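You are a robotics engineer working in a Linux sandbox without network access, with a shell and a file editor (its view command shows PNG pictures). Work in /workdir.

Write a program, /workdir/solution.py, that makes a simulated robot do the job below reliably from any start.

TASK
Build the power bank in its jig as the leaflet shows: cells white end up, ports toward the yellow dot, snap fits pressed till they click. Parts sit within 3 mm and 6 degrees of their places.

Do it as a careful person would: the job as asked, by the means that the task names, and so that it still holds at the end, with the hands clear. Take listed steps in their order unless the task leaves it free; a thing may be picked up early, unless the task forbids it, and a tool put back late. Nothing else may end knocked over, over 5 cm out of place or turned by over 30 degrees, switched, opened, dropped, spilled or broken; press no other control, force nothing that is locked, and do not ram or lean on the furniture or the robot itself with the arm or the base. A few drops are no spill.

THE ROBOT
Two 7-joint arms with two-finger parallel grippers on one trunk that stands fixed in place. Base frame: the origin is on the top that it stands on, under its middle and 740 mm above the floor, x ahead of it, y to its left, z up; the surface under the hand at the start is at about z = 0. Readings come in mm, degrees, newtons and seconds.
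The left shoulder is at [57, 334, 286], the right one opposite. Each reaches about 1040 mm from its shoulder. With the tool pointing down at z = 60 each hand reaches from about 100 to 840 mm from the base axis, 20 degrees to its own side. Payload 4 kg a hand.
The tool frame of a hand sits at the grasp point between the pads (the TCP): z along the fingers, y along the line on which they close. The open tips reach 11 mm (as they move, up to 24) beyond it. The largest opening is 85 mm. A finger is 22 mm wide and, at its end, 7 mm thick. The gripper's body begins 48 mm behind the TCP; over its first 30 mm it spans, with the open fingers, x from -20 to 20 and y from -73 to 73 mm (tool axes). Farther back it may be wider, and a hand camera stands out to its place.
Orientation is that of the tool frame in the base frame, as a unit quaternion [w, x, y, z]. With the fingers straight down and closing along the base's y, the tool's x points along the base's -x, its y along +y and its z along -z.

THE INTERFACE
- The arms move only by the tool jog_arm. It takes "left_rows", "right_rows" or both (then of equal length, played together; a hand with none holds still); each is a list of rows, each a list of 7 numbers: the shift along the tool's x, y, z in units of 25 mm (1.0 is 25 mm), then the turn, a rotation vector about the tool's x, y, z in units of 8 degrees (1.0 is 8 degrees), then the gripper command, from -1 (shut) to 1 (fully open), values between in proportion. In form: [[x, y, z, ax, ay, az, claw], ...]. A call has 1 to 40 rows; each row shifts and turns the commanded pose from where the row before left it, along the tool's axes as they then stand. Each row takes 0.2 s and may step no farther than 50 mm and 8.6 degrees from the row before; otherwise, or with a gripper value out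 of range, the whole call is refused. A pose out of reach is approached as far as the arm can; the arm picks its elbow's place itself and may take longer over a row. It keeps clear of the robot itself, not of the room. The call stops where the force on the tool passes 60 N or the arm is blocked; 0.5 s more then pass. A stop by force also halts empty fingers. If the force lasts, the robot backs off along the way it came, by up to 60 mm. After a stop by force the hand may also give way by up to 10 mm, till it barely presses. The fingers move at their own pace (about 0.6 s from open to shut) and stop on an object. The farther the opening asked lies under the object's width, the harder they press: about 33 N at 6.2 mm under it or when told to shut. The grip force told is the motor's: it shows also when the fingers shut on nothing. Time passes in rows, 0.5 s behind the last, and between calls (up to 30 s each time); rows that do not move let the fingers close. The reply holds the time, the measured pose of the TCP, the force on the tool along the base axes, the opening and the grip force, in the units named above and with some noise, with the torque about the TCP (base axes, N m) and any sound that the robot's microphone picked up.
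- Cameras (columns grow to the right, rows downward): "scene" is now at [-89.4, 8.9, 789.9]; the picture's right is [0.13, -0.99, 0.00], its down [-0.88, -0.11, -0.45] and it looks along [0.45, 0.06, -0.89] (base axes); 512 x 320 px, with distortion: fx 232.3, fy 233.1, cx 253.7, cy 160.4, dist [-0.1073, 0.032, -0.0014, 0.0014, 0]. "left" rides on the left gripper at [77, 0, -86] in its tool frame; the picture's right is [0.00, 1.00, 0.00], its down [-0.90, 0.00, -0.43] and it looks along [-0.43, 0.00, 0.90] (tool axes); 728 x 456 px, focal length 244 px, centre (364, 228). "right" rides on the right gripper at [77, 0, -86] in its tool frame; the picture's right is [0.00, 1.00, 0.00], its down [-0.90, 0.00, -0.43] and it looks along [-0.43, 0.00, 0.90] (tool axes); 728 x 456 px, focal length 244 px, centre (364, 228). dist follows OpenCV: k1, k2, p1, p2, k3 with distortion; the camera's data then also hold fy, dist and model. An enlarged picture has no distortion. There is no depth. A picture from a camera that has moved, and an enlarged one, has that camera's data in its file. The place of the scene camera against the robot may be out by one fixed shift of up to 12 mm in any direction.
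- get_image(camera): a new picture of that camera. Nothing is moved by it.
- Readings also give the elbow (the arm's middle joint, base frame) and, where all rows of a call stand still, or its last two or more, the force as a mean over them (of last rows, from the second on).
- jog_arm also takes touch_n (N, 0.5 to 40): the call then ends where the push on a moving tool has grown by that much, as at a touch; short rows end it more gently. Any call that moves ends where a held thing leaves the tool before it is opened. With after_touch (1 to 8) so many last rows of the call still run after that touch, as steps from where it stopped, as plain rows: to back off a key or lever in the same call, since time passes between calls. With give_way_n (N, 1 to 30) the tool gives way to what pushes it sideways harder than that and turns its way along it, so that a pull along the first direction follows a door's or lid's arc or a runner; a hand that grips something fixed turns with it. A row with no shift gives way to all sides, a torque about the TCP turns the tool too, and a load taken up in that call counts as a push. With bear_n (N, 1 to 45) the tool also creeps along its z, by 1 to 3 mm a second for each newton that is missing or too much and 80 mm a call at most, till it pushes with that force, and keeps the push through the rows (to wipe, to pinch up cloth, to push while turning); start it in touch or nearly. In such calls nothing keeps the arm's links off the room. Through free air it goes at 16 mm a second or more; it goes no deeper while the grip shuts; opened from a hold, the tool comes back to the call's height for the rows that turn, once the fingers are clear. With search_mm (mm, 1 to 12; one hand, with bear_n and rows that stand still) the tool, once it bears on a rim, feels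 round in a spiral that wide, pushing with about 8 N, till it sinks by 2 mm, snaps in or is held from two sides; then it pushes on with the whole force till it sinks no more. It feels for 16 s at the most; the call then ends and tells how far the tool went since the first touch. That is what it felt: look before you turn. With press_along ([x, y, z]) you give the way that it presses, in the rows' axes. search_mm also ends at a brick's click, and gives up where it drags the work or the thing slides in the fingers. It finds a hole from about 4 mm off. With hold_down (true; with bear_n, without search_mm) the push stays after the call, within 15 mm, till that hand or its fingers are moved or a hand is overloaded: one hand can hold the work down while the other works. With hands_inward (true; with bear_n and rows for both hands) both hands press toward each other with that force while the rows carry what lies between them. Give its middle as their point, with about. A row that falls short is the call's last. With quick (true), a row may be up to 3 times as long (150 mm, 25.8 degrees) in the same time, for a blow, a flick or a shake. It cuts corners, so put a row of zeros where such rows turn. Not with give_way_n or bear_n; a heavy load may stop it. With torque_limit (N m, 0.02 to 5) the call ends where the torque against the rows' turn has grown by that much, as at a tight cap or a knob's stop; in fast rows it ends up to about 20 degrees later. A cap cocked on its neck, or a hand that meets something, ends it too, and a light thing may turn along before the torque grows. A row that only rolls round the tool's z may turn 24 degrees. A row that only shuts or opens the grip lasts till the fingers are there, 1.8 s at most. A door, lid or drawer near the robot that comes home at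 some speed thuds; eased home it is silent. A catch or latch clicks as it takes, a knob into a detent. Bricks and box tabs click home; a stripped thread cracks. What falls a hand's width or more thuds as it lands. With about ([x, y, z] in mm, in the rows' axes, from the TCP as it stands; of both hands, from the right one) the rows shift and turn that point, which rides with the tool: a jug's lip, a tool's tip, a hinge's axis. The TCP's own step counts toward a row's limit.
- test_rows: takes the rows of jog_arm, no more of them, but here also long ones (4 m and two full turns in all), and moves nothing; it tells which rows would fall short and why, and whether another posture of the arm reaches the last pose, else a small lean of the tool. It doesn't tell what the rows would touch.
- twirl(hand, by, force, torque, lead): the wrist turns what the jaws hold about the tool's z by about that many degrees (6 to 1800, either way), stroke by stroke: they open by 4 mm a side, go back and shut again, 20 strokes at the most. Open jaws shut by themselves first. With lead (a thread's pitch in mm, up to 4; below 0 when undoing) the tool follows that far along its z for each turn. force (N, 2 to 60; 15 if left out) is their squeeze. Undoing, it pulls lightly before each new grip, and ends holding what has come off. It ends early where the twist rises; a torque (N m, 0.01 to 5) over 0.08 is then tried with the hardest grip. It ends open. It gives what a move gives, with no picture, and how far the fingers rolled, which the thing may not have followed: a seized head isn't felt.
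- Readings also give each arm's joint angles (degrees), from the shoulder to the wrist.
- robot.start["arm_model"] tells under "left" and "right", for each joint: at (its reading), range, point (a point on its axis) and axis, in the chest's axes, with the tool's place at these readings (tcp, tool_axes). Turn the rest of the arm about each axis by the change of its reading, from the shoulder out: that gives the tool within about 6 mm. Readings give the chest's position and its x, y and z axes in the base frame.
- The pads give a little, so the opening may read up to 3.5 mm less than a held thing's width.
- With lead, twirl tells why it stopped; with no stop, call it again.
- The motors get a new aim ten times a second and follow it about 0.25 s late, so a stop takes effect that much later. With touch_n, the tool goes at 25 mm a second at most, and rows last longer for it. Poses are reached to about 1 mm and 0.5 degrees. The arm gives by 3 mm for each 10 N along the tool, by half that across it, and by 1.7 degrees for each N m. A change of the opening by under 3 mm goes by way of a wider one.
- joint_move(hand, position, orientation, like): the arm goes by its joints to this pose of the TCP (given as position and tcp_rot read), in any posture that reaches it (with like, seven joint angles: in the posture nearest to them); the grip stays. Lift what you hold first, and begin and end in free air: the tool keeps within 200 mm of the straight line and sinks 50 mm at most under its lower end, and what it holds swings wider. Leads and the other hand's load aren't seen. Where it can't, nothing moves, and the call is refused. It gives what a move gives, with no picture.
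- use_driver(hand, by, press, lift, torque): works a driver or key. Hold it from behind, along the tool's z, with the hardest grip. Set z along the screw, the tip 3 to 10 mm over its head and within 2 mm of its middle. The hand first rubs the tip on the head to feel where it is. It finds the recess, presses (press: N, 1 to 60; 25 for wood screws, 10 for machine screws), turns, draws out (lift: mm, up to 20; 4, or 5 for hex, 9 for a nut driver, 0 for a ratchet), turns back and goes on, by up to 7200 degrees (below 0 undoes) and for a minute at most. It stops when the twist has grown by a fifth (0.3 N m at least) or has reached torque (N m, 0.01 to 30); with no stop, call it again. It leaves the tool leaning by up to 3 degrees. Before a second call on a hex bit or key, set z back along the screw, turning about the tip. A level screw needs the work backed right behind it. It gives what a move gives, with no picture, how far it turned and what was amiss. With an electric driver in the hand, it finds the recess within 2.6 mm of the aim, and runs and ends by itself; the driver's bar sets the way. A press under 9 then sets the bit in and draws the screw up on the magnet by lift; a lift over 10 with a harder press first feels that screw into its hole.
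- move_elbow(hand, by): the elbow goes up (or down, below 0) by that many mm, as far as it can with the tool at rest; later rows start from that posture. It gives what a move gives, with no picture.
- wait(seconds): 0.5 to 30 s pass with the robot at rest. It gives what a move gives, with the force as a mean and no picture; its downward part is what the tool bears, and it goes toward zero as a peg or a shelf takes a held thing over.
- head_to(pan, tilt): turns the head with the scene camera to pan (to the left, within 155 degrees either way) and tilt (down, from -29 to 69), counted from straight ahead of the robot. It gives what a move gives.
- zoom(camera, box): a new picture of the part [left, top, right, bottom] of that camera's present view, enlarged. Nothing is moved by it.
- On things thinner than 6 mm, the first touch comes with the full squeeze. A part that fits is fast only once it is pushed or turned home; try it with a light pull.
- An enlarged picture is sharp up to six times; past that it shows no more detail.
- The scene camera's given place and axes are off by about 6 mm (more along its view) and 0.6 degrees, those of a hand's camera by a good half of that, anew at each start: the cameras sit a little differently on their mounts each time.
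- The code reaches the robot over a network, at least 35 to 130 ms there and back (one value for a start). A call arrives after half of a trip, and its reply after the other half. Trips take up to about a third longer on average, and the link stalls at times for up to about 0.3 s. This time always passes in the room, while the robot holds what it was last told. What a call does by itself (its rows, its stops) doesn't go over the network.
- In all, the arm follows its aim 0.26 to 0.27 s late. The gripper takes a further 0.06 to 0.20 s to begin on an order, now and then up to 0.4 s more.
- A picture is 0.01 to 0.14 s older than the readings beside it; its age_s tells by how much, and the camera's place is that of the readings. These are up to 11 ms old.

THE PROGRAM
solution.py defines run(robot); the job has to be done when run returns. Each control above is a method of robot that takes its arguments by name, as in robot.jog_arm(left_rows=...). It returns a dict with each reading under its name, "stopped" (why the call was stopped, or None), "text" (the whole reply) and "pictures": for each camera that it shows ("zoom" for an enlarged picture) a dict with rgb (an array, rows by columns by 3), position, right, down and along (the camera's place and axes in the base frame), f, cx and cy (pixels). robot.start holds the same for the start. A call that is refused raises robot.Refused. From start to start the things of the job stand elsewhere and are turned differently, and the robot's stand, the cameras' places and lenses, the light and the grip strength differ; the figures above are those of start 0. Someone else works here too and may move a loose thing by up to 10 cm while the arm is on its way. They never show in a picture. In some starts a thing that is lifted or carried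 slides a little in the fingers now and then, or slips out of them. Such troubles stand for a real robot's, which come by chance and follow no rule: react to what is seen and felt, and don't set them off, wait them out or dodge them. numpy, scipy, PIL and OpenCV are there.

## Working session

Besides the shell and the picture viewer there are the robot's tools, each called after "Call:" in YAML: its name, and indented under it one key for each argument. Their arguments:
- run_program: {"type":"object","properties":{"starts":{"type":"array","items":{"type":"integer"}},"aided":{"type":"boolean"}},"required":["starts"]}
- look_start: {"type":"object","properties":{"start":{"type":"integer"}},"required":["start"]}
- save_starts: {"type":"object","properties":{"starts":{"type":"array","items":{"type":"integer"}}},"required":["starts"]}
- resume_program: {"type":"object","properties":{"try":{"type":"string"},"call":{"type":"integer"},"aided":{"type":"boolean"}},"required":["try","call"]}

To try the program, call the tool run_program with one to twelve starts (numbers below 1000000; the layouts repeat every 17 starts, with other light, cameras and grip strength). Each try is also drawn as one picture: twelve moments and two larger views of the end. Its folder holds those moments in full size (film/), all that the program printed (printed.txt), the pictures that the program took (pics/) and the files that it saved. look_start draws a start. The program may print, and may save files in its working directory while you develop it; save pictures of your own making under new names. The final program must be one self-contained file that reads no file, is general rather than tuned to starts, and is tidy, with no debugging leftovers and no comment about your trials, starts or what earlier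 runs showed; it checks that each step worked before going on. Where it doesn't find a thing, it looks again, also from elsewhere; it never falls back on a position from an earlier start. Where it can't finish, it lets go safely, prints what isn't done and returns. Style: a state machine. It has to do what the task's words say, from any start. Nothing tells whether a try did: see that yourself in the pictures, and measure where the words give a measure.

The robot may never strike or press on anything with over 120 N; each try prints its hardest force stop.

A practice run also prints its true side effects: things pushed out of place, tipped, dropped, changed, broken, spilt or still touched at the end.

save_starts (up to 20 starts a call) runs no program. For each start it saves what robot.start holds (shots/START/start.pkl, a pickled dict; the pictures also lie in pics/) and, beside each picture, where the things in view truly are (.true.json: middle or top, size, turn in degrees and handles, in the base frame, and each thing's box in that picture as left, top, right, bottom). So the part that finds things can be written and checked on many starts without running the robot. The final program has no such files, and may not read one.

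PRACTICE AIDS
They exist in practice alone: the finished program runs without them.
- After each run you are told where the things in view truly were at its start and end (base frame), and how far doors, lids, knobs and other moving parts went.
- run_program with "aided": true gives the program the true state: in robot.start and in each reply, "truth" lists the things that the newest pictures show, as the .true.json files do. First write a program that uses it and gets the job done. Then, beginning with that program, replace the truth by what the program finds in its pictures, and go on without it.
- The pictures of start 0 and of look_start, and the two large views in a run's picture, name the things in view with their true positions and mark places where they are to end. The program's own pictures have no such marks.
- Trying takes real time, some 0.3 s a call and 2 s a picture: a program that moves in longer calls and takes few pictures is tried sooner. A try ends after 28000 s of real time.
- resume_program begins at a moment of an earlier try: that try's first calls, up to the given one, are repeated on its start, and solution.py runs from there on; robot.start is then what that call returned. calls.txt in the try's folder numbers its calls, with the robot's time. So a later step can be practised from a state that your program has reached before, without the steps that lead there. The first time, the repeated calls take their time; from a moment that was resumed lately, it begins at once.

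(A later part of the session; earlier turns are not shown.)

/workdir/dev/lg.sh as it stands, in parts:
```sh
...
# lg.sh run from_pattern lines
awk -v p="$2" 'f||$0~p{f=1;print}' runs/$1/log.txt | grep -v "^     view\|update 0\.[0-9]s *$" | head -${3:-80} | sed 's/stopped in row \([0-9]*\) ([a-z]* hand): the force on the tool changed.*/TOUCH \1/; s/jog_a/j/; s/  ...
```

```bash
cd /workdir/dev; (timeout 500 python3 dry.py moved "range(0,100)" > /tmp/m.txt 2>&1 &  timeout 500 python3 dry.py fallen "range(0,60)" > /tmp/f.txt 2>&1; wait); grep -c " ok " /tmp/m.txt /tmp/f.txt; grep -v " ok .*tr [0-9]* *$" /tmp/m.txt /tmp/f.txt
```

```text
/tmp/m.txt:100
/tmp/f.txt:54
/tmp/m.txt:67 ok button [ 255. -264.    4.] yaw -13 tilt 0 t=30 cpu=1 ex 1 det 0 ho 0 se 0 tr 0 ['arms']
/tmp/m.txt:93 ok dust stopper [304. -60.   7.] yaw -104 tilt 0 t=31 cpu=2 ex 1 det 0 ho 0 se 0 tr 0 ['arms']
/tmp/f.txt:7 ok torch lens [ 322. -300.    8.] yaw -43 tilt 90 t=92 cpu=5 ex 3 det 2 ho 0 se 0 tr 0 ['hand-mat']
/tmp/f.txt:8 FAIL dust stopper [ 330. -113.    7.] yaw 43 tilt 180 t=218 cpu=52 ex 8 det 7 ho 0 se 0 tr 0 
/tmp/f.txt:10 ok torch reflector [ 272. -187.    7.] yaw -132 tilt 90 t=91 cpu=7 ex 3 det 2 ho 0 se 0 tr 0 ['hand-mat']
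/tmp/f.txt:12 ok button [190.  27.   6.] yaw 175 tilt 90 t=102 cpu=5 ex 3 det 2 ho 0 se 0 tr 0 ['hand-mat']
/tmp/f.txt:14 ok button [ 353. -247.    6.] yaw -28 tilt 90 t=97 cpu=6 ex 3 det 2 ho 0 se 0 tr 0 ['hand-mat']
/tmp/f.txt:18 ok torch reflector [433.  -6.   7.] yaw -24 tilt 90 t=95 cpu=7 ex 3 det 2 ho 0 se 0 tr 0 ['hand-mat']
/tmp/f.txt:19 ok dust stopper [228. 102.   8.] yaw 158 tilt 90 t=112 cpu=11 ex 3 det 2 ho 0 se 0 tr 0 ['pole']
/tmp/f.txt:20 ok torch lens [431.  25.   8.] yaw 75 tilt 90 t=139 cpu=10 ex 4 det 3 ho 0 se 0 tr 0 ['hand-mat']
/tmp/f.txt:21 ok dust stopper [333. -40.   5.] yaw -156 tilt 90 t=75 cpu=3 ex 2 det 1 ho 0 se 0 tr 0 ['pole']
/tmp/f.txt:24 ok torch lens [ 323. -294.    8.] yaw 73 tilt 90 t=92 cpu=6 ex 3 det 2 ho 0 se 0 tr 0 ['hand-mat']
/tmp/f.txt:25 ok torch reflector [281. -49.   6.] yaw 74 tilt 180 t=111 cpu=9 ex 3 det 2 ho 0 se 0 tr 0 ['hand-mat']
/tmp/f.txt:26 FAIL top cap [313. 250.   5.] yaw -82 tilt 180 t=184 cpu=13 ex 1 det 0 ho 0 se 21 tr 0 
/tmp/f.txt:27 ok torch lens [ 305. -222.    8.] yaw 2 tilt 90 t=88 cpu=7 ex 3 det 2 ho 0 se 0 tr 0 ['hand-mat']
/tmp/f.txt:32 ok torch lens [286. -92.   8.] yaw 43 tilt 90 t=94 cpu=9 ex 3 det 2 ho 0 se 0 tr 0 ['hand-mat']
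/tmp/f.txt:40 ok button [326. -58.   6.] yaw 40 tilt 90 t=110 cpu=17 ex 4 det 3 ho 0 se 0 tr 0 ['hand-mat']
/tmp/f.txt:48 ok button [ 371. -223.    6.] yaw 26 tilt 90 t=94 cpu=7 ex 3 det 2 ho 0 se 0 tr 0 ['hand-mat']
/tmp/f.txt:54 ok dust stopper [341. 235.   7.] yaw -58 tilt 180 t=138 cpu=10 ex 4 det 3 ho 0 se 0 tr 0 ['hand-mat']
```

Call:
run_program:
  starts: [149,150,151,152,153,154,155,156,157,158,159,160]

```text
start 149: the program ran to its end; ended at 966 s after 681 calls; force stops 0; side effects: none; picture: runs/039_start149/film.png
truly, at the start (base frame, mm): purple cell middle [276.0, 351.0, 33.0], turned 97.0 degrees; purple cell middle [460.0, 404.0, 37.0], turned -37.0 degrees; purple cell middle [208.0, 376.0, 33.0], turned -62.0 degrees; purple cell middle [391.0, 235.0, 33.0], turned 157.0 degrees; purple cell middle [302.0, 228.0, 33.0], turned 74.0 degrees; purple cell middle [490.0, 120.0, 33.0], turned 121.0 degrees; red cell holder middle [222.0, 70.0, 9.0], turned -85.0 degrees; white bottom cap middle [544.0, 554.0, 7.0], turned -163.0 degrees; black cell holder middle [173.0, 277.0, 13.0], turned -81.0 degrees; charge board middle [355.0, -276.0, 17.0], turned 19.0 degrees; torch reflector middle [502.0, -136.0, 6.0], turned -167.0 degrees; teal sleeve middle [437.0, -96.0, 46.0], turned -74.0 degrees; white top cap middle [355.0, -287.0, 5.0], turned 149.0 degrees; orange button middle [356.0, -178.0, 5.0], turned -8.0 degrees; yellow torch lens middle [142.0, 76.0, 5.0], turned -7.0 degrees; dust stopper middle [432.0, 108.0, 7.0], turned -53.0 degrees
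truly, at the end (base frame, mm): purple cell middle [380.0, 161.0, 60.0], turned -173.0 degrees; purple cell middle [380.0, 99.0, 60.0], turned -127.0 degrees; purple cell middle [380.0, 120.0, 60.0], turned 112.0 degrees; purple cell middle [380.0, 140.0, 60.0], turned -151.0 degrees; purple cell middle [380.0, 79.0, 60.0], turned 76.0 degrees; white bottom cap middle [380.0, 130.0, 19.0], turned 90.0 degrees; charge board middle [380.0, 130.0, 104.0], turned -90.0 degrees; torch reflector middle [380.0, 90.0, 104.0], turned -100.0 degrees; teal sleeve middle [380.0, 130.0, 65.0], turned -90.0 degrees; white top cap middle [380.0, 130.0, 113.0], turned -90.0 degrees; orange button middle [380.0, 122.0, 118.0], turned 44.0 degrees; yellow torch lens middle [380.0, 90.0, 118.0], turned -8.0 degrees; dust stopper middle [380.0, 172.0, 119.0], turned -90.0 degrees; dust stopper middle [380.0, 150.0, 119.0], turned 90.0 degrees; board holder leaflet middle [429.0, 950.0, 133.0], turned -90.0 degrees; clamp bar middle [100.0, 772.0, 4.0], turned -98.0 degrees
CARRY: stopped (left hand): the held thing left the tool; the commanded pose is now the measured one
INSERT: the cell stops 30.8 mm short of its seat
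INSERT: the cell stops 16.5 mm short of its seat
CARRY: stopped (right hand): the held thing left the tool; the commanded pose is now the measured one
The power bank is built.

start 150: the program ran to its end; ended at 937 s after 695 calls; force stops 0; side effects: none; picture: runs/039_start150/film.png
truly, at the start (base frame, mm): purple cell middle [217.0, 170.0, 33.0], turned 131.0 degrees; purple cell middle [508.0, 158.0, 33.0], turned 19.0 degrees; purple cell middle [581.0, 122.0, 33.0], turned 19.0 degrees; purple cell middle [153.0, 20.0, 33.0], turned -55.0 degrees; purple cell middle [460.0, 56.0, 37.0], turned 122.0 degrees; purple cell middle [305.0, -186.0, 33.0], turned 24.0 degrees; red cell holder middle [307.0, 193.0, 9.0], turned -135.0 degrees; white bottom cap middle [202.0, -94.0, 7.0], turned 19.0 degrees; black cell holder middle [221.0, 70.0, 13.0], turned -177.0 degrees; charge board middle [333.0, -363.0, 13.0], turned -91.0 degrees; torch reflector middle [443.0, -208.0, 6.0], turned -55.0 degrees; teal sleeve middle [381.0, -531.0, 46.0], turned 118.0 degrees; white top cap middle [462.0, -376.0, 5.0], turned -70.0 degrees; yellow torch lens middle [420.0, -260.0, 5.0], turned 127.0 degrees; dust stopper middle [474.0, -286.0, 7.0], turned 116.0 degrees; power bank leaflet middle [618.0, -125.0, 133.0], turned -92.0 degrees
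truly, at the end (base frame, mm): purple cell middle [380.0, -172.0, 60.0], turned -25.0 degrees; purple cell middle [380.0, -69.0, 60.0], turned 19.0 degrees; purple cell middle [380.0, -89.0, 60.0], turned 144.0 degrees; red cell holder middle [380.0, -120.0, 92.0], turned 90.0 degrees; white bottom cap middle [380.0, -120.0, 19.0], turned 90.0 degrees; charge board middle [380.0, -120.0, 104.0], turned -90.0 degrees; torch reflector middle [380.0, -160.0, 104.0], turned 35.0 degrees; teal sleeve middle [380.0, -120.0, 65.0], turned -90.0 degrees; white top cap middle [380.0, -120.0, 113.0], turned -90.0 degrees; orange button middle [380.0, -128.0, 118.0], turned 10.0 degrees; yellow torch lens middle [380.0, -160.0, 118.0], turned -166.0 degrees; dust stopper middle [380.0, -78.0, 119.0], turned 90.0 degrees; dust stopper middle [380.0, -100.0, 119.0], turned -90.0 degrees; board holder leaflet middle [429.0, 700.0, 133.0], turned -90.0 degrees
The bottom cap is not where it was seen.
CARRY: stopped (right hand): the held thing left the tool; the commanded pose is now the measured one
The power bank is built.

start 151: the program ran to its end; ended at 985 s after 681 calls; force stops 0; side effects: none; picture: runs/039_start151/film.png
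truly, at the start (base frame, mm): purple cell middle [497.0, 408.0, 33.0], turned -154.0 degrees; purple cell middle [654.0, 289.0, 33.0], turned -150.0 degrees; purple cell middle [294.0, 211.0, 33.0], turned 24.0 degrees; purple cell middle [508.0, 244.0, 33.0], turned -51.0 degrees; purple cell middle [430.0, 107.0, 33.0], turned 176.0 degrees; purple cell middle [473.0, 89.0, 33.0], turned -106.0 degrees; red cell holder middle [317.0, 293.0, 9.0], turned -179.0 degrees; white bottom cap middle [98.0, 52.0, 7.0], turned 109.0 degrees; black cell holder middle [297.0, 75.0, 13.0], turned -60.0 degrees; charge board middle [447.0, -59.0, 17.0], turned -143.0 degrees; torch reflector middle [186.0, 24.0, 6.0], turned -179.0 degrees; teal sleeve middle [454.0, -313.0, 46.0], turned 146.0 degrees; white top cap middle [443.0, -70.0, 5.0], turned -89.0 degrees; orange button middle [559.0, -220.0, 5.0], turned -35.0 degrees; yellow torch lens middle [216.0, -65.0, 5.0], turned 176.0 degrees; dust stopper middle [416.0, -168.0, 7.0], turned -142.0 degrees
truly, at the end (base frame, mm): purple cell middle [380.0, -1.0, 60.0], turned 116.0 degrees; purple cell middle [380.0, 81.0, 60.0], turned 99.0 degrees; purple cell middle [380.0, 61.0, 60.0], turned -20.0 degrees; purple cell middle [380.0, 20.0, 60.0], turned -96.0 degrees; purple cell middle [380.0, 40.0, 60.0], turned 131.0 degrees; purple cell middle [380.0, -21.0, 60.0], turned -150.0 degrees; red cell holder middle [380.0, 30.0, 92.0], turned 90.0 degrees; white bottom cap middle [380.0, 30.0, 19.0], turned 90.0 degrees; black cell holder middle [380.0, 30.0, 35.0], turned -90.0 degrees; charge board middle [380.0, 30.0, 104.0], turned -90.0 degrees; teal sleeve middle [380.0, 30.0, 65.0], turned -90.0 degrees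; white top cap middle [380.0, 30.0, 113.0], turned -90.0 degrees; orange button middle [380.0, 22.0, 118.0], turned -34.0 degrees; dust stopper middle [380.0, 72.0, 119.0], turned -90.0 degrees; dust stopper middle [380.0, 50.0, 119.0], turned -90.0 degrees; board holder leaflet middle [429.0, 850.0, 133.0], turned -90.0 degrees
CARRY: stopped in row 1 (left hand): the held thing left the tool; the commanded pose is now the measured one
The power bank is built.

start 152: the program ran to its end; ended at 896 s after 632 calls; force stops 0; side effects: none; picture: runs/039_start152/film.png
truly, at the start (base frame, mm): purple cell middle [402.0, 325.0, 33.0], turned -124.0 degrees; purple cell middle [511.0, 340.0, 33.0], turned 13.0 degrees; purple cell middle [274.0, 245.0, 33.0], turned 51.0 degrees; purple cell middle [460.0, 239.0, 37.0], turned 69.0 degrees; purple cell middle [322.0, 26.0, 33.0], turned -8.0 degrees; purple cell middle [428.0, -92.0, 33.0], turned 131.0 degrees; red cell holder middle [389.0, 210.0, 9.0], turned 70.0 degrees; white bottom cap middle [211.0, 336.0, 7.0], turned 174.0 degrees; black cell holder middle [134.0, 136.0, 13.0], turned -109.0 degrees; charge board middle [354.0, -401.0, 17.0], turned -168.0 degrees; torch reflector middle [457.0, 36.0, 6.0], turned -99.0 degrees; teal sleeve middle [400.0, -207.0, 46.0], turned -149.0 degrees; white top cap middle [375.0, -391.0, 5.0], turned -146.0 degrees; yellow torch lens middle [279.0, -284.0, 5.0], turned 76.0 degrees; dust stopper middle [276.0, 53.0, 7.0], turned 72.0 degrees; dust stopper middle [202.0, -55.0, 7.0], turned 148.0 degrees
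truly, at the end (base frame, mm): purple cell middle [380.0, 40.0, 60.0], turned 169.0 degrees; purple cell middle [380.0, 19.0, 60.0], turned -54.0 degrees; purple cell middle [380.0, 81.0, 60.0], turned 51.0 degrees; purple cell middle [380.0, 60.0, 60.0], turned 1.0 degrees; purple cell middle [380.0, -1.0, 60.0], turned 14.0 degrees; purple cell middle [380.0, -21.0, 60.0], turned 175.0 degrees; red cell holder middle [380.0, 30.0, 92.0], turned 90.0 degrees; white bottom cap middle [380.0, 30.0, 19.0], turned 90.0 degrees; charge board middle [380.0, 30.0, 104.0], turned -90.0 degrees; torch reflector middle [380.0, -10.0, 104.0], turned -31.0 degrees; teal sleeve middle [380.0, 30.0, 65.0], turned -90.0 degrees; white top cap middle [380.0, 30.0, 113.0], turned -90.0 degrees; yellow torch lens middle [380.0, -10.0, 118.0], turned 76.0 degrees; dust stopper middle [380.0, 50.0, 119.0], turned 90.0 degrees; dust stopper middle [380.0, 72.0, 119.0], turned 90.0 degrees; board holder leaflet middle [429.0, 850.0, 133.0], turned -90.0 degrees
The power bank is built.

start 153: the program ran to its end; ended at 836 s after 612 calls; force stops 0; side effects: none; picture: runs/039_start153/film.png
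truly, at the start (base frame, mm): purple cell middle [404.0, 247.0, 33.0], turned -111.0 degrees; purple cell middle [404.0, 328.0, 33.0], turned -48.0 degrees; purple cell middle [460.0, 272.0, 37.0], turned 16.0 degrees; purple cell middle [460.0, 239.0, 37.0], turned 69.0 degrees; purple cell middle [460.0, 206.0, 37.0], turned 122.0 degrees; purple cell middle [450.0, -8.0, 33.0], turned -141.0 degrees; red cell holder middle [523.0, 441.0, 9.0], turned -44.0 degrees; white bottom cap middle [138.0, 230.0, 7.0], turned -8.0 degrees; black cell holder middle [236.0, 77.0, 13.0], turned 146.0 degrees; charge board middle [175.0, -253.0, 7.0], turned -16.0 degrees; torch reflector middle [441.0, 110.0, 6.0], turned 176.0 degrees; teal sleeve middle [461.0, -252.0, 46.0], turned -103.0 degrees; white top cap middle [184.0, -63.0, 5.0], turned -120.0 degrees; orange button middle [309.0, -360.0, 5.0], turned 168.0 degrees; yellow torch lens middle [387.0, -353.0, 5.0], turned 113.0 degrees; dust stopper middle [383.0, -251.0, 7.0], turned -73.0 degrees
truly, at the end (base frame, mm): purple cell middle [380.0, 20.0, 60.0], turned -179.0 degrees; purple cell middle [380.0, -1.0, 60.0], turned -115.0 degrees; purple cell middle [380.0, 40.0, 60.0], turned 16.0 degrees; purple cell middle [380.0, 81.0, 60.0], turned 7.0 degrees; purple cell middle [380.0, 61.0, 60.0], turned 122.0 degrees; purple cell middle [380.0, -21.0, 60.0], turned -164.0 degrees; red cell holder middle [380.0, 30.0, 92.0], turned -90.0 degrees; white bottom cap middle [380.0, 30.0, 19.0], turned -90.0 degrees; charge board middle [380.0, 30.0, 104.0], turned -90.0 degrees; torch reflector middle [380.0, -10.0, 104.0], turned 64.0 degrees; teal sleeve middle [380.0, 30.0, 65.0], turned -90.0 degrees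; white top cap middle [380.0, 30.0, 113.0], turned -90.0 degrees; orange button middle [380.0, 22.0, 118.0], turned -72.0 degrees; yellow torch lens middle [380.0, -10.0, 118.0], turned 180.0 degrees; dust stopper middle [380.0, 50.0, 119.0], turned -90.0 degrees; dust stopper middle [380.0, 72.0, 119.0], turned -90.0 degrees
The power bank is built.

start 154: the program ran to its end; ended at 924 s after 639 calls; force stops 0; side effects: none; picture: runs/039_start154/film.png
truly, at the start (base frame, mm): purple cell middle [253.0, 265.0, 33.0], turned -141.0 degrees; purple cell middle [552.0, 283.0, 33.0], turned -66.0 degrees; purple cell middle [460.0, 272.0, 37.0], turned 16.0 degrees; purple cell middle [308.0, 126.0, 33.0], turned 11.0 degrees; purple cell middle [460.0, 206.0, 37.0], turned 122.0 degrees; purple cell middle [434.0, 23.0, 33.0], turned -67.0 degrees; red cell holder middle [342.0, 217.0, 9.0], turned 85.0 degrees; white bottom cap middle [149.0, 133.0, 7.0], turned -28.0 degrees; black cell holder middle [421.0, 401.0, 13.0], turned 13.0 degrees; charge board middle [225.0, 21.0, 7.0], turned -15.0 degrees; torch reflector middle [275.0, -46.0, 6.0], turned -59.0 degrees; teal sleeve middle [498.0, -255.0, 46.0], turned 169.0 degrees; white top cap middle [185.0, -113.0, 5.0], turned 20.0 degrees; yellow torch lens middle [365.0, -375.0, 5.0], turned 25.0 degrees; dust stopper middle [329.0, 9.0, 7.0], turned 44.0 degrees; dust stopper middle [303.0, -230.0, 7.0], turned -7.0 degrees
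truly, at the end (base frame, mm): purple cell middle [380.0, 81.0, 60.0], turned -28.0 degrees; purple cell middle [380.0, 61.0, 60.0], turned -67.0 degrees; purple cell middle [380.0, -1.0, 60.0], turned -29.0 degrees; purple cell middle [380.0, 40.0, 60.0], turned -12.0 degrees; purple cell middle [380.0, 20.0, 60.0], turned 77.0 degrees; purple cell middle [380.0, -21.0, 60.0], turned -108.0 degrees; red cell holder middle [380.0, 30.0, 92.0], turned 90.0 degrees; black cell holder middle [380.0, 30.0, 35.0], turned -90.0 degrees; charge board middle [380.0, 30.0, 104.0], turned -90.0 degrees; torch reflector middle [380.0, -10.0, 104.0], turned -59.0 degrees; teal sleeve middle [380.0, 30.0, 65.0], turned -90.0 degrees; white top cap middle [380.0, 30.0, 113.0], turned -90.0 degrees; dust stopper middle [380.0, 50.0, 119.0], turned 90.0 degrees; dust stopper middle [380.0, 72.0, 119.0], turned -90.0 degrees; board holder leaflet middle [429.0, 850.0, 133.0], turned -90.0 degrees
INSERT: the cell stops 21.5 mm short of its seat
The power bank is built.

start 155: the program ran to its end; ended at 1276 s after 839 calls; force stops 0; side effects: none; picture: runs/039_start155/film.png
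truly, at the start (base frame, mm): purple cell middle [479.0, 370.0, 33.0], turned -18.0 degrees; purple cell middle [153.0, 346.0, 33.0], turned 128.0 degrees; purple cell middle [505.0, 331.0, 33.0], turned -26.0 degrees; purple cell middle [410.0, 289.0, 37.0], turned 69.0 degrees; purple cell middle [277.0, 250.0, 33.0], turned 50.0 degrees; purple cell middle [270.0, 47.0, 33.0], turned 61.0 degrees; red cell holder middle [236.0, 424.0, 9.0], turned -26.0 degrees; white bottom cap middle [149.0, 228.0, 7.0], turned 153.0 degrees; black cell holder middle [221.0, 112.0, 13.0], turned 17.0 degrees; charge board middle [316.0, -179.0, 7.0], turned -106.0 degrees; teal sleeve middle [398.0, -128.0, 46.0], turned -111.0 degrees; white top cap middle [332.0, -305.0, 5.0], turned 134.0 degrees; yellow torch lens middle [451.0, -35.0, 5.0], turned 47.0 degrees; dust stopper middle [382.0, 13.0, 5.0], turned -100.0 degrees; power bank leaflet middle [584.0, 80.0, 133.0], turned -90.0 degrees
truly, at the end (base frame, mm): purple cell middle [330.0, 49.0, 60.0], turned -85.0 degrees; purple cell middle [330.0, 70.0, 60.0], turned -26.0 degrees; purple cell middle [330.0, 91.0, 60.0], turned 1.0 degrees; purple cell middle [330.0, 110.0, 60.0], turned -130.0 degrees; purple cell middle [330.0, 29.0, 60.0], turned 61.0 degrees; red cell holder middle [330.0, 80.0, 92.0], turned -90.0 degrees; white bottom cap middle [330.0, 80.0, 19.0], turned 90.0 degrees; black cell holder middle [330.0, 80.0, 35.0], turned 90.0 degrees; charge board middle [330.0, 80.0, 104.0], turned -90.0 degrees; teal sleeve middle [330.0, 80.0, 65.0], turned -90.0 degrees; white top cap middle [330.0, 80.0, 113.0], turned -90.0 degrees; yellow torch lens middle [330.0, 40.0, 118.0], turned 92.0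 degrees; dust stopper middle [330.0, 122.0, 119.0], turned 90.0 degrees; dust stopper middle [330.0, 100.0, 119.0], turned -90.0 degrees; board holder leaflet middle [379.0, 900.0, 133.0], turned -90.0 degrees; jaw block middle [140.0, 717.0, 9.0], turned -84.0 degrees
CARRY: stopped (left hand): the held thing left the tool; the commanded pose is now the measured one
The sleeve is not where it was seen.
The dust stopper is not where it was seen.
The power bank is built.

start 156: the program ran to its end; ended at 868 s after 630 calls; force stops 0; side effects: none; picture: runs/039_start156/film.png
truly, at the start (base frame, mm): purple cell middle [578.0, 460.0, 33.0], turned 108.0 degrees; purple cell middle [460.0, 404.0, 37.0], turned -37.0 degrees; purple cell middle [460.0, 372.0, 37.0], turned 16.0 degrees; purple cell middle [460.0, 339.0, 37.0], turned 69.0 degrees; purple cell middle [109.0, 162.0, 33.0], turned -82.0 degrees; purple cell middle [315.0, 180.0, 33.0], turned 83.0 degrees; red cell holder middle [296.0, 444.0, 9.0], turned 118.0 degrees; white bottom cap middle [173.0, 220.0, 7.0], turned -80.0 degrees; black cell holder middle [474.0, 144.0, 13.0], turned 129.0 degrees; charge board middle [195.0, -55.0, 13.0], turned -164.0 degrees; torch reflector middle [462.0, 59.0, 6.0], turned 6.0 degrees; teal sleeve middle [196.0, 62.0, 46.0], turned -135.0 degrees; white top cap middle [339.0, -227.0, 5.0], turned 92.0 degrees; orange button middle [285.0, 144.0, 5.0], turned 165.0 degrees; yellow torch lens middle [405.0, -109.0, 5.0], turned -124.0 degrees; dust stopper middle [456.0, -2.0, 7.0], turned -83.0 degrees
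truly, at the end (base frame, mm): purple cell middle [380.0, 78.0, 60.0], turned 18.0 degrees; purple cell middle [380.0, 100.0, 60.0], turned -82.0 degrees; purple cell middle [380.0, 141.0, 60.0], turned -52.0 degrees; purple cell middle [380.0, 120.0, 60.0], turned 69.0 degrees; purple cell middle [380.0, 160.0, 60.0], turned 38.0 degrees; red cell holder middle [380.0, 130.0, 92.0], turned 90.0 degrees; white bottom cap middle [380.0, 130.0, 19.0], turned -90.0 degrees; black cell holder middle [380.0, 130.0, 35.0], turned 90.0 degrees; charge board middle [380.0, 130.0, 104.0], turned -90.0 degrees; torch reflector middle [380.0, 90.0, 104.0], turned -39.0 degrees; teal sleeve middle [380.0, 130.0, 65.0], turned -90.0 degrees; white top cap middle [380.0, 130.0, 115.0], turned -91.0 degrees; orange button middle [380.0, 122.0, 120.0], turned 165.0 degrees; yellow torch lens middle [380.0, 90.0, 120.0], turned -80.0 degrees; dust stopper middle [380.0, 172.0, 121.0], turned -90.0 degrees; dust stopper middle [380.0, 150.0, 121.0], turned -90.0 degrees
The bottom cap is not where it was seen.
DETOUR: joint_move was refused: it found no way there; nothing moved
DETOUR: joint_move was refused: it found no way there; nothing moved
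The power bank is built.

start 157: the program ran to its end; ended at 2202 s after 1172 calls; force stops 0; side effects: none; picture: runs/039_start157/film.png
truly, at the start (base frame, mm): purple cell middle [529.0, 258.0, 33.0], turned -72.0 degrees; purple cell middle [519.0, 208.0, 33.0], turned -162.0 degrees; purple cell middle [396.0, 224.0, 33.0], turned -108.0 degrees; purple cell middle [339.0, 166.0, 33.0], turned -123.0 degrees; purple cell middle [416.0, 183.0, 33.0], turned -130.0 degrees; purple cell middle [433.0, -106.0, 33.0], turned -159.0 degrees; red cell holder middle [293.0, 46.0, 9.0], turned 177.0 degrees; white bottom cap middle [243.0, -46.0, 7.0], turned -24.0 degrees; black cell holder middle [407.0, 338.0, 13.0], turned -148.0 degrees; charge board middle [356.0, -272.0, 15.0], turned 143.0 degrees; torch reflector middle [422.0, -396.0, 6.0], turned 77.0 degrees; teal sleeve middle [462.0, -206.0, 46.0], turned -76.0 degrees; white top cap middle [366.0, -401.0, 5.0], turned -92.0 degrees; orange button middle [418.0, -357.0, 5.0], turned 115.0 degrees; dust stopper middle [561.0, -310.0, 7.0], turned -73.0 degrees; dust stopper middle [414.0, -469.0, 7.0], turned -118.0 degrees
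truly, at the end (base frame, mm): purple cell middle [380.0, -19.0, 60.0], turned -128.0 degrees; purple cell middle [380.0, -121.0, 60.0], turned 175.0 degrees; purple cell middle [380.0, -80.0, 60.0], turned -154.0 degrees; purple cell middle [380.0, -101.0, 60.0], turned -171.0 degrees; purple cell middle [380.0, -39.0, 60.0], turned 134.0 degrees; red cell holder middle [380.0, -70.0, 92.0], turned 90.0 degrees; white bottom cap middle [380.0, -70.0, 19.0], turned -90.0 degrees; black cell holder middle [380.0, -70.0, 35.0], turned 90.0 degrees; charge board middle [380.0, -70.0, 104.0], turned -90.0 degrees; teal sleeve middle [380.0, -70.0, 65.0], turned -90.0 degrees; white top cap middle [380.0, -70.0, 115.0], turned -90.0 degrees; orange button middle [380.0, -78.0, 120.0], turned -178.0 degrees; dust stopper middle [561.0, -310.0, 7.0], turned -73.0 degrees; board holder leaflet middle [429.0, 750.0, 133.0], turned -90.0 degrees; jaw block middle [190.0, 567.0, 9.0], turned -84.0 degrees
om here
CHOOSE: the left arm cannot go on from here
CHOOSE: the left arm cannot go on from here
CHOOSE: the left arm cannot go on from here
CHOOSE: the left arm cannot go on from here
CHOOSE: the left arm cannot go on from here
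CHOOSE: the left arm cannot go on from here
CHOOSE: the left arm cannot go on from here
CHOOSE: the left arm cannot go on from here
CHOOSE: the left arm cannot go on from here
CHOOSE: the left arm cannot go on from here
CHOOSE: the left arm cannot go on from here
CHOOSE: the left arm cannot go on from here
CHOOSE: the left arm cannot go on from here
CHOOSE: the left arm cannot go on from here
CHOOSE: the left arm cannot go on from here
CHOOSE: the left arm cannot go on from here
CHOOSE: the left arm cannot go on from here
CHOOSE: the left arm cannot go on from here
CHOOSE: the left arm cannot go on from here
CHOOSE: the left arm cannot go on from here
CHOOSE: the left arm cannot go on from here
CHOOSE: the left arm cannot go on from here
CHOOSE: the left arm cannot go on from here
CHOOSE: the left arm cannot go on from here
CHOOSE: the left arm cannot go on from here
CHOOSE: the left arm cannot go on from here
CHOOSE: the right arm cannot go on from here
CHOOSE: the right arm cannot go on from here
CHOOSE: the right arm cannot go on from here
CHOOSE: the left arm cannot go on from here
CHOOSE: the left arm cannot go on from here
CHOOSE: the left arm cannot go on from here
CHOOSE: the right arm cannot go on from here
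CHOOSE: the right arm cannot go on from here
CHOOSE: the right arm cannot go on from here
CHOOSE: the left arm cannot go on from here
CHOOSE: the left arm cannot go on from here
CHOOSE: the left arm cannot go on from here
CHOOSE: the right arm cannot go on from here
CHOOSE: the right arm cannot go on from here
CHOOSE: the right arm cannot go on from here
CHOOSE: the left arm cannot go on from here
CHOOSE: the left arm cannot go on from here
CHOOSE: the left arm cannot go on from here
CHOOSE: the right arm cannot go on from here
CHOOSE: the right arm cannot go on from here
CHOOSE: the right arm cannot go on from here
CHOOSE: the left arm cannot go on from here
CHOOSE: the left arm cannot go on from here
CHOOSE: the left arm cannot go on from here
CHOOSE: the right arm cannot go on from here
CHOOSE: the right arm cannot go on from here
CHOOSE: the right arm cannot go on from here
CHOOSE: the left arm cannot go on from here
CHOOSE: the left arm cannot go on from here
CHOOSE: the left arm cannot go on from here
dev time cap

start 158: the program ran to its end; ended at 1268 s after 861 calls; force stops 0; side effects: none; picture: runs/039_start158/film.png
truly, at the start (base frame, mm): purple cell middle [352.0, 363.0, 33.0], turned 35.0 degrees; purple cell middle [526.0, 332.0, 33.0], turned 125.0 degrees; purple cell middle [402.0, 310.0, 33.0], turned -12.0 degrees; purple cell middle [460.0, 239.0, 37.0], turned 69.0 degrees; purple cell middle [400.0, 207.0, 33.0], turned 174.0 degrees; purple cell middle [273.0, 17.0, 33.0], turned -14.0 degrees; red cell holder middle [211.0, 100.0, 9.0], turned -79.0 degrees; white bottom cap middle [139.0, 240.0, 7.0], turned -164.0 degrees; black cell holder middle [350.0, 170.0, 13.0], turned -180.0 degrees; charge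 board middle [108.0, 52.0, 7.0], turned 79.0 degrees; torch reflector middle [317.0, -187.0, 6.0], turned -176.0 degrees; teal sleeve middle [431.0, -163.0, 46.0], turned 18.0 degrees; white top cap middle [356.0, -329.0, 5.0], turned -169.0 degrees; orange button middle [236.0, -73.0, 5.0], turned -163.0 degrees; yellow torch lens middle [450.0, -12.0, 5.0], turned 141.0 degrees; dust stopper middle [494.0, 40.0, 7.0], turned 178.0 degrees
truly, at the end (base frame, mm): purple cell middle [380.0, 81.0, 60.0], turned -32.0 degrees; purple cell middle [380.0, -21.0, 60.0], turned 54.0 degrees; purple cell middle [380.0, 20.0, 60.0], turned -80.0 degrees; purple cell middle [380.0, 40.0, 60.0], turned 2.0 degrees; purple cell middle [380.0, 60.0, 60.0], turned 129.0 degrees; purple cell middle [380.0, 0.0, 60.0], turned -54.0 degrees; red cell holder middle [380.0, 30.0, 92.0], turned -90.0 degrees; white bottom cap middle [380.0, 30.0, 19.0], turned 90.0 degrees; black cell holder middle [380.0, 30.0, 35.0], turned -90.0 degrees; charge board middle [380.0, 30.0, 104.0], turned -90.0 degrees; torch reflector middle [380.0, -10.0, 104.0], turned 162.0 degrees; teal sleeve middle [380.0, 30.0, 65.0], turned 90.0 degrees; white top cap middle [380.0, 30.0, 115.0], turned -90.0 degrees; orange button middle [380.0, 22.0, 120.0], turned -140.0 degrees; yellow torch lens middle [380.0, -10.0, 120.0], turned -83.0 degrees; dust stopper middle [380.0, 72.0, 121.0], turned -90.0 degrees
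CARRY: stopped (left hand): the held thing left the tool; the commanded pose is now the measured one
CARRY: stopped (left hand): the held thing left the tool; the commanded pose is now the measured one
The power bank is built.

start 159: the program ran to its end; ended at 835 s after 594 calls; force stops 0; side effects: none; picture: runs/039_start159/film.png
truly, at the start (base frame, mm): purple cell middle [612.0, 265.0, 33.0], turned -42.0 degrees; purple cell middle [368.0, 117.0, 33.0], turned 15.0 degrees; purple cell middle [544.0, 188.0, 33.0], turned 27.0 degrees; purple cell middle [232.0, 61.0, 33.0], turned 152.0 degrees; purple cell middle [279.0, 33.0, 33.0], turned 158.0 degrees; purple cell middle [377.0, -244.0, 33.0], turned -51.0 degrees; red cell holder middle [232.0, 158.0, 9.0], turned -165.0 degrees; white bottom cap middle [177.0, -21.0, 7.0], turned 0.0 degrees; black cell holder middle [493.0, -54.0, 13.0], turned -101.0 degrees; charge board middle [382.0, -432.0, 7.0], turned -90.0 degrees; teal sleeve middle [487.0, -327.0, 46.0], turned 83.0 degrees; white top cap middle [332.0, -427.0, 5.0], turned 103.0 degrees; orange button middle [315.0, 18.0, 5.0], turned 54.0 degrees; yellow torch lens middle [506.0, -224.0, 5.0], turned -113.0 degrees; dust stopper middle [337.0, -162.0, 7.0], turned -163.0 degrees; dust stopper middle [429.0, -437.0, 7.0], turned 81.0 degrees
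truly, at the end (base frame, mm): purple cell middle [380.0, -39.0, 60.0], turned -110.0 degrees; purple cell middle [380.0, -19.0, 60.0], turned -30.0 degrees; purple cell middle [380.0, -60.0, 60.0], turned 4.0 degrees; purple cell middle [380.0, -101.0, 60.0], turned 158.0 degrees; purple cell middle [380.0, -80.0, 60.0], turned -6.0 degrees; red cell holder middle [380.0, -70.0, 92.0], turned -90.0 degrees; white bottom cap middle [380.0, -70.0, 19.0], turned 90.0 degrees; black cell holder middle [380.0, -70.0, 35.0], turned -90.0 degrees; charge board middle [380.0, -70.0, 104.0], turned -90.0 degrees; teal sleeve middle [380.0, -70.0, 65.0], turned 90.0 degrees; white top cap middle [380.0, -70.0, 115.0], turned -90.0 degrees; orange button middle [380.0, -78.0, 120.0], turned 144.0 degrees; yellow torch lens middle [380.0, -110.0, 120.0], turned -68.0 degrees; dust stopper middle [380.0, -28.0, 121.0], turned -90.0 degrees; dust stopper middle [380.0, -50.0, 121.0], turned 90.0 degrees; board holder leaflet middle [429.0, 750.0, 133.0], turned -90.0 degrees
The power bank is built.

start 160: the program ran to its end; ended at 927 s after 624 calls; force stops 0; side effects: none; picture: runs/039_start160/film.png
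truly, at the start (base frame, mm): purple cell middle [435.0, 290.0, 33.0], turned 176.0 degrees; purple cell middle [298.0, 242.0, 33.0], turned 72.0 degrees; purple cell middle [383.0, 136.0, 33.0], turned -162.0 degrees; purple cell middle [460.0, 139.0, 37.0], turned 69.0 degrees; purple cell middle [295.0, 125.0, 33.0], turned -133.0 degrees; purple cell middle [432.0, -29.0, 33.0], turned 95.0 degrees; red cell holder middle [247.0, -16.0, 9.0], turned -22.0 degrees; white bottom cap middle [155.0, 163.0, 7.0], turned -61.0 degrees; black cell holder middle [222.0, -113.0, 13.0], turned -13.0 degrees; charge board middle [240.0, -292.0, 10.0], turned 1.0 degrees; torch reflector middle [107.0, -270.0, 6.0], turned -128.0 degrees; teal sleeve middle [460.0, -173.0, 46.0], turned -96.0 degrees; white top cap middle [466.0, -340.0, 5.0], turned -153.0 degrees; orange button middle [382.0, -191.0, 5.0], turned 81.0 degrees; dust stopper middle [368.0, -248.0, 7.0], turned -93.0 degrees; power bank leaflet middle [622.0, -59.0, 133.0], turned -91.0 degrees
truly, at the end (base frame, mm): purple cell middle [380.0, -101.0, 60.0], turned 108.0 degrees; purple cell middle [380.0, -19.0, 60.0], turned 27.0 degrees; purple cell middle [380.0, -80.0, 60.0], turned 153.0 degrees; purple cell middle [380.0, -60.0, 60.0], turned 24.0 degrees; purple cell middle [380.0, -40.0, 60.0], turned -156.0 degrees; purple cell middle [380.0, -121.0, 60.0], turned 73.0 degrees; red cell holder middle [380.0, -70.0, 92.0], turned -90.0 degrees; white bottom cap middle [380.0, -70.0, 19.0], turned -90.0 degrees; black cell holder middle [380.0, -70.0, 35.0], turned 90.0 degrees; charge board middle [380.0, -70.0, 104.0], turned -90.0 degrees; teal sleeve middle [380.0, -70.0, 65.0], turned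 -90.0 degrees; white top cap middle [380.0, -70.0, 115.0], turned -90.0 degrees; orange button middle [380.0, -78.0, 120.0], turned 119.0 degrees; dust stopper middle [380.0, -50.0, 121.0], turned -90.0 degrees; dust stopper middle [380.0, -28.0, 121.0], turned -90.0 degrees; board holder leaflet middle [429.0, 750.0, 133.0], turned -90.0 degrees
TAKE: the fingers met something at the black cell holder
The power bank is built.
```

```bash
cd /workdir; grep -n "PRINT" runs/039_start157/log.txt | head -8; n=$(grep -n "cannot go on" runs/039_start157/log.txt | head -1 | cut -d: -f1); sed -n "$((n-40)),$((n+50))p" runs/039_start157/log.txt | grep -v "^     view\|update 0\.[0-9]s *$" | sed 's/jog_a/j/; s/  */ /g; s/ real=.*//; s/ yaw 0.0 tilt 0.0//g; s/tilt 0.0 lvl 0.0 //g; s/touch_n/t/' | cut -c1-330
```

```text
204:   PRINT CARRY: stopped (left hand): the held thing left the tool; the commanded pose is now the measured one
394:   PRINT CHOOSE: the right arm cannot go on from here
409:   PRINT The cell is not where it was seen.
1017:   PRINT The dust stopper is not where it was seen.
1029:   PRINT CHOOSE: the left arm cannot go on from here
1035:   PRINT CHOOSE: the left arm cannot go on from here
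1042:   PRINT CHOOSE: the left arm cannot go on from here
1048:   PRINT CHOOSE: the left arm cannot go on from here
 #267 418.3 l j n=2 [380.2 -32. 172.5] w 18.1 F [0. 0.2 0.3] 
 #268 419.2 l joint n=0 [380.8 -33.1 172.1] w 18.1 F [-0.4 0.5 -0.6] ('Q', [47, 31, -1, 91, 1, 58, 41])
 #269 422.6 l j n=14 {'t': 4} [380.8 -33.2 104.5] w 18.1 F [-0.6 -0.2 -0.6] 
 #270 424.5 l j n=21 {'t': 3} [380.5 -33.1 98.5] w 18.1 F [-0.1 0. -0.8] stopped in row 7 (left hand): the force on the tool changed by as much as was asked; the commanded pose now lies on the row's line, as far along as the tool got 
 #271 427.7 l j n=13 {'bear_n': 7, 'give_way_n': 1} [380.5 -33.2 81.5] w 18.1 F [-0.9 0.2 7.7] 
 #272 428.6 l joint n=0 [380.5 -33.4 81.7] w 18.1 F [ 0.5 -0.7 1. ] ('Q', [47, 39, -2, 97, 2, 45, 40])
 #273 429.7 l j n=2 [380.5 -33.3 81.6] w 26.7 F [-0.3 0.4 0.3] 
 #274 431.1 l j n=4 [380.1 -33.8 156.9] w 26.7 F [-0.7 0.8 0.1] 
INSPECT cell@11 t=431
ADVANCE cell@11 t=432
CHOOSE cell@10 t=432
SEARCH cell@10 t=432
 #277 433.4 l j n=1 [379.4 -33.3 168.2] w 26.7 F [ 0.4 0.1 -0.5] 
 #278 434.5 l joint n=0 [346.5 -8.7 200.8] w 26.7 F [ 0.3 -0.2 -0.2] ('Q', [47, 24, -4, 96, 2, 59, 39])
 #279 435.4 l joint n=0 [335.3 -0.5 200. ] w 26.7 F [-0.4 0.5 0.4] ('Q', [51, 23, 1, 99, -1, 58, 40])
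CHOOSE cell@10 t=436
SEARCH cell@10 t=436
 #282 437.6 l j n=1 [335. 0. 201.] w 26.7 F [ 0.7 0.1 -0.5] 
 #283 439.0 l joint n=0 [425.2 0.2 200.5] w 26.7 F [-1.3 -0.1 0.2] ('Q', [43, 30, 2, 86, -1, 64, 49])
 #284 439.8 l j n=1 [424.8 -0.2 200.6] w 26.7 F [-0.5 0.3 1.1] 
 update 3.0s 
CHOOSE cell@10 t=441
SEARCH cell@10 t=441
 #287 444.7 l j n=1 [423.8 -0.3 208.7] w 26.7 F [0.1 0. 0.1] 
 #288 446.6 l joint n=0 [203.7 -61.2 290. ] w 26.7 F [-0.2 0.7 -0.1] ('Q', [68, 16, -2, 91, 0, 73, 47])
 #289 447.5 l joint n=0 [185.3 -59.8 289.7] w 26.7 F [ 0.1 -0.3 0.3] ('Q', [72, 15, 0, 92, 0, 73, 48])
 update 2.9s 
 + cell [40.8 38.5 33. ] yaw 0.0 tilt 180.0 lvl 0.0 s 0.50 
CHOOSE cell@10 t=449
 #292 452.8 l j n=1 [185.3 -59.9 292.8] w 26.7 F [ 0. 0.4 -0.7] 
 #293 457.5 l joint n=0 [446.3 433.6 340.2] w 26.7 F [-0.1 -0.2 0.3] ('Q', [-14, 12, 2, 86, -1, 81, 106])
 #294 459.0 r j n=1 [ 366.3 -587.4 340. ] w 30.5 F [-1.1 -0.5 0.1] 
 #295 460.2 r joint n=0 [ 401.2 -547.9 334. ] w 30.5 F [-1.1 0.2 0.9] ('Q', [-36, 15, -3, 84, -1, 83, 131])
 #296 465.2 r joint n=0 [120.9 120.6 136.2] w 30.5 F [ 0.2 -1.1 0.6] ('Q', [61, 57, -4, 68, -27, 95, 146])
 #297 test_rows right right hand would fall short: row 3 (row 3: the arm would meet the robot's body; short by 9.0 mm and 0.0 degrees; another posture of the arm reaches the last pose)
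 PRINT CHOOSE: the right arm cannot go on from here
 #298 466.6 r j n=4 {'t': 8} [121.2 120.6 156.4] w 30.5 F [-0.9 0.1 1.5] 
CHOOSE cell@10 t=467
 #299 468.1 r joint n=0 [114.4 127.2 156.3] w 30.5 F [ 0. -0.2 0.5] ('Q', [63, 58, -4, 62, -26, 101, 146])
 #300 469.5 r joint n=0 [ 83.1 145.5 137.6] w 30.5 F [-0.8 0.6 -0.4] ('Q', [72, 66, -4, 48, -20, 111, 151])
 #302 470.3 r j n=1 [ 83.6 145.4 130.2] w 30.5 F [ 0.1 -1.3 0.6] 
 grasp right cell [40.8 38.5 33. ] yaw 0.0 tilt 180.0 lvl 0.0 s 0.50 tool [53. 50.74 56.07] yaw 45 lean 50 open 30 w 18.3 detours 2 cost 532
EXAMINE cell@10 t=470
 + dust stopper [ 52.7 -54.8 7. ] yaw 96.0 s 0.80 
 - dust stopper [ 560.8 -312.6 7. ] yaw 108.0 s 0.70
 #305 473.4 r j n=3 [88.6 86. 97.1] w 30.5 F [ 0.5 0. -0.2] 
 measure case 33 cell [40.8 38.5 33. ] yaw 0.0 tilt 180.0 lvl 0.0 s 0.50 -> cell [25.4 25.6 33. ] yaw 0.0 tilt 180.0 lvl 0.0 s 0.15 0.8s 
 PRINT The cell is not where it was seen.
 #308 476.7 r j n=3 [ 89.5 85. 190. ] w 30.5 F [-0.1 -0.1 -0.6] 
 + cell [ 46. -45.8 9.1] yaw -91.5 tilt 90.0 lvl 0.0 s 0.54 
 - cell [40.8 38.5 33. ] yaw 0.0 tilt 180.0 lvl 0.0 s 0.50
CHOOSE cell@10 t=478
SEARCH cell@10 t=478
 #311 479.7 r j n=1 [ 89.6 86. 193.7] w 30.5 F [ 0.1 0.4 -0.6] 
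 #312 482.6 r joint n=0 [ 468.3 -133.2 290.4] w 30.5 F [ 0.5 -0.1 0.3] ('Q', [26, 22, 1, 81, -2, 79, 130])
 #313 483.5 r joint n=0 [ 480.8 -155.5 289.6] w 30.5 F [-0.5 0.5 -0.3] ('Q', [22, 21, 0, 84, 0, 75, 128])
 update 1.1s 
 + charge board [ 352.6 -274.1 6.5] yaw -33.0 s 0.92 
 - charge board [ 352.6 -273.6 6.5] yaw -34.5 s 0.70
CHOOSE cell@10 t=485
SEARCH cell@10 t=485
 #316 491.0 r joint n=0 [185.2 78.8 290.3] w 30.5 F [-0.1 1.1 -0.6] ('Q', [70, 18, -4, 89, 1, 74, 46])
 update 1.9s 
CHOOSE cell@10 t=492
SEARCH cell@10 t=492
 #319 495.1 r j n=1 [185.2 78.9 292.2] w 30.5 F [ 0.1 1. -1. ] 
 #320 496.9 r joint n=0 [420.1 69.4 290.8] w 30.5 F [-0.1 0.2 -0.4] ('Q', [47, 33, -1, 64, 0, 83, 42])
 #321 497.7 r j n=1 [420.1 69.4 289.9] w 30.5 F [0.4 0.6 0.1] 
 update 1.4s 
 + cell [517.9 170. 33. ] lvl 0.0 s 0.86 
 - cell [ 46. -45.8 9.1] yaw -91.5 tilt 90.0 lvl 0.0 s 0.54
CHOOSE cell@10 t=499
 #324 501.6 r j n=1 [419.9 70.6 293. ] w 30.5 F [-0.5 -0.3 -0.3] 
 #325 506.8 r joint n=0 [ 366.1 -587. 340. ] w 30.5 F [-0.4 0.8 0.1] ('Q', [-39, 12, 2, 86, 0, 81, 131])
 #326 508.2 l j n=1 [446.2 433.6 340.2] w 30.1 F [ 0.3 -0.4 0.8] 
 #327 509.3 l joint n=0 [456.2 418.7 340.4] w 30.1 F [ 0.2 0.9 -0.8] ('Q', [-12, 13, 1, 85, 0, 82, 101])
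 #328 510.4 l joint n=0 [466.2 402. 331.1] w 30.1 F [-0.1 0.4 0. ] ('Q', [-10, 14, 1, 86, 0, 80, 95])
 #329 514.8 l joint n=0 [486.3 138. 191.5] w 30.1 F [ 0. -1.1 1.3] ('Q', [25, 28, 1, 92, 0, 60, 21])
```

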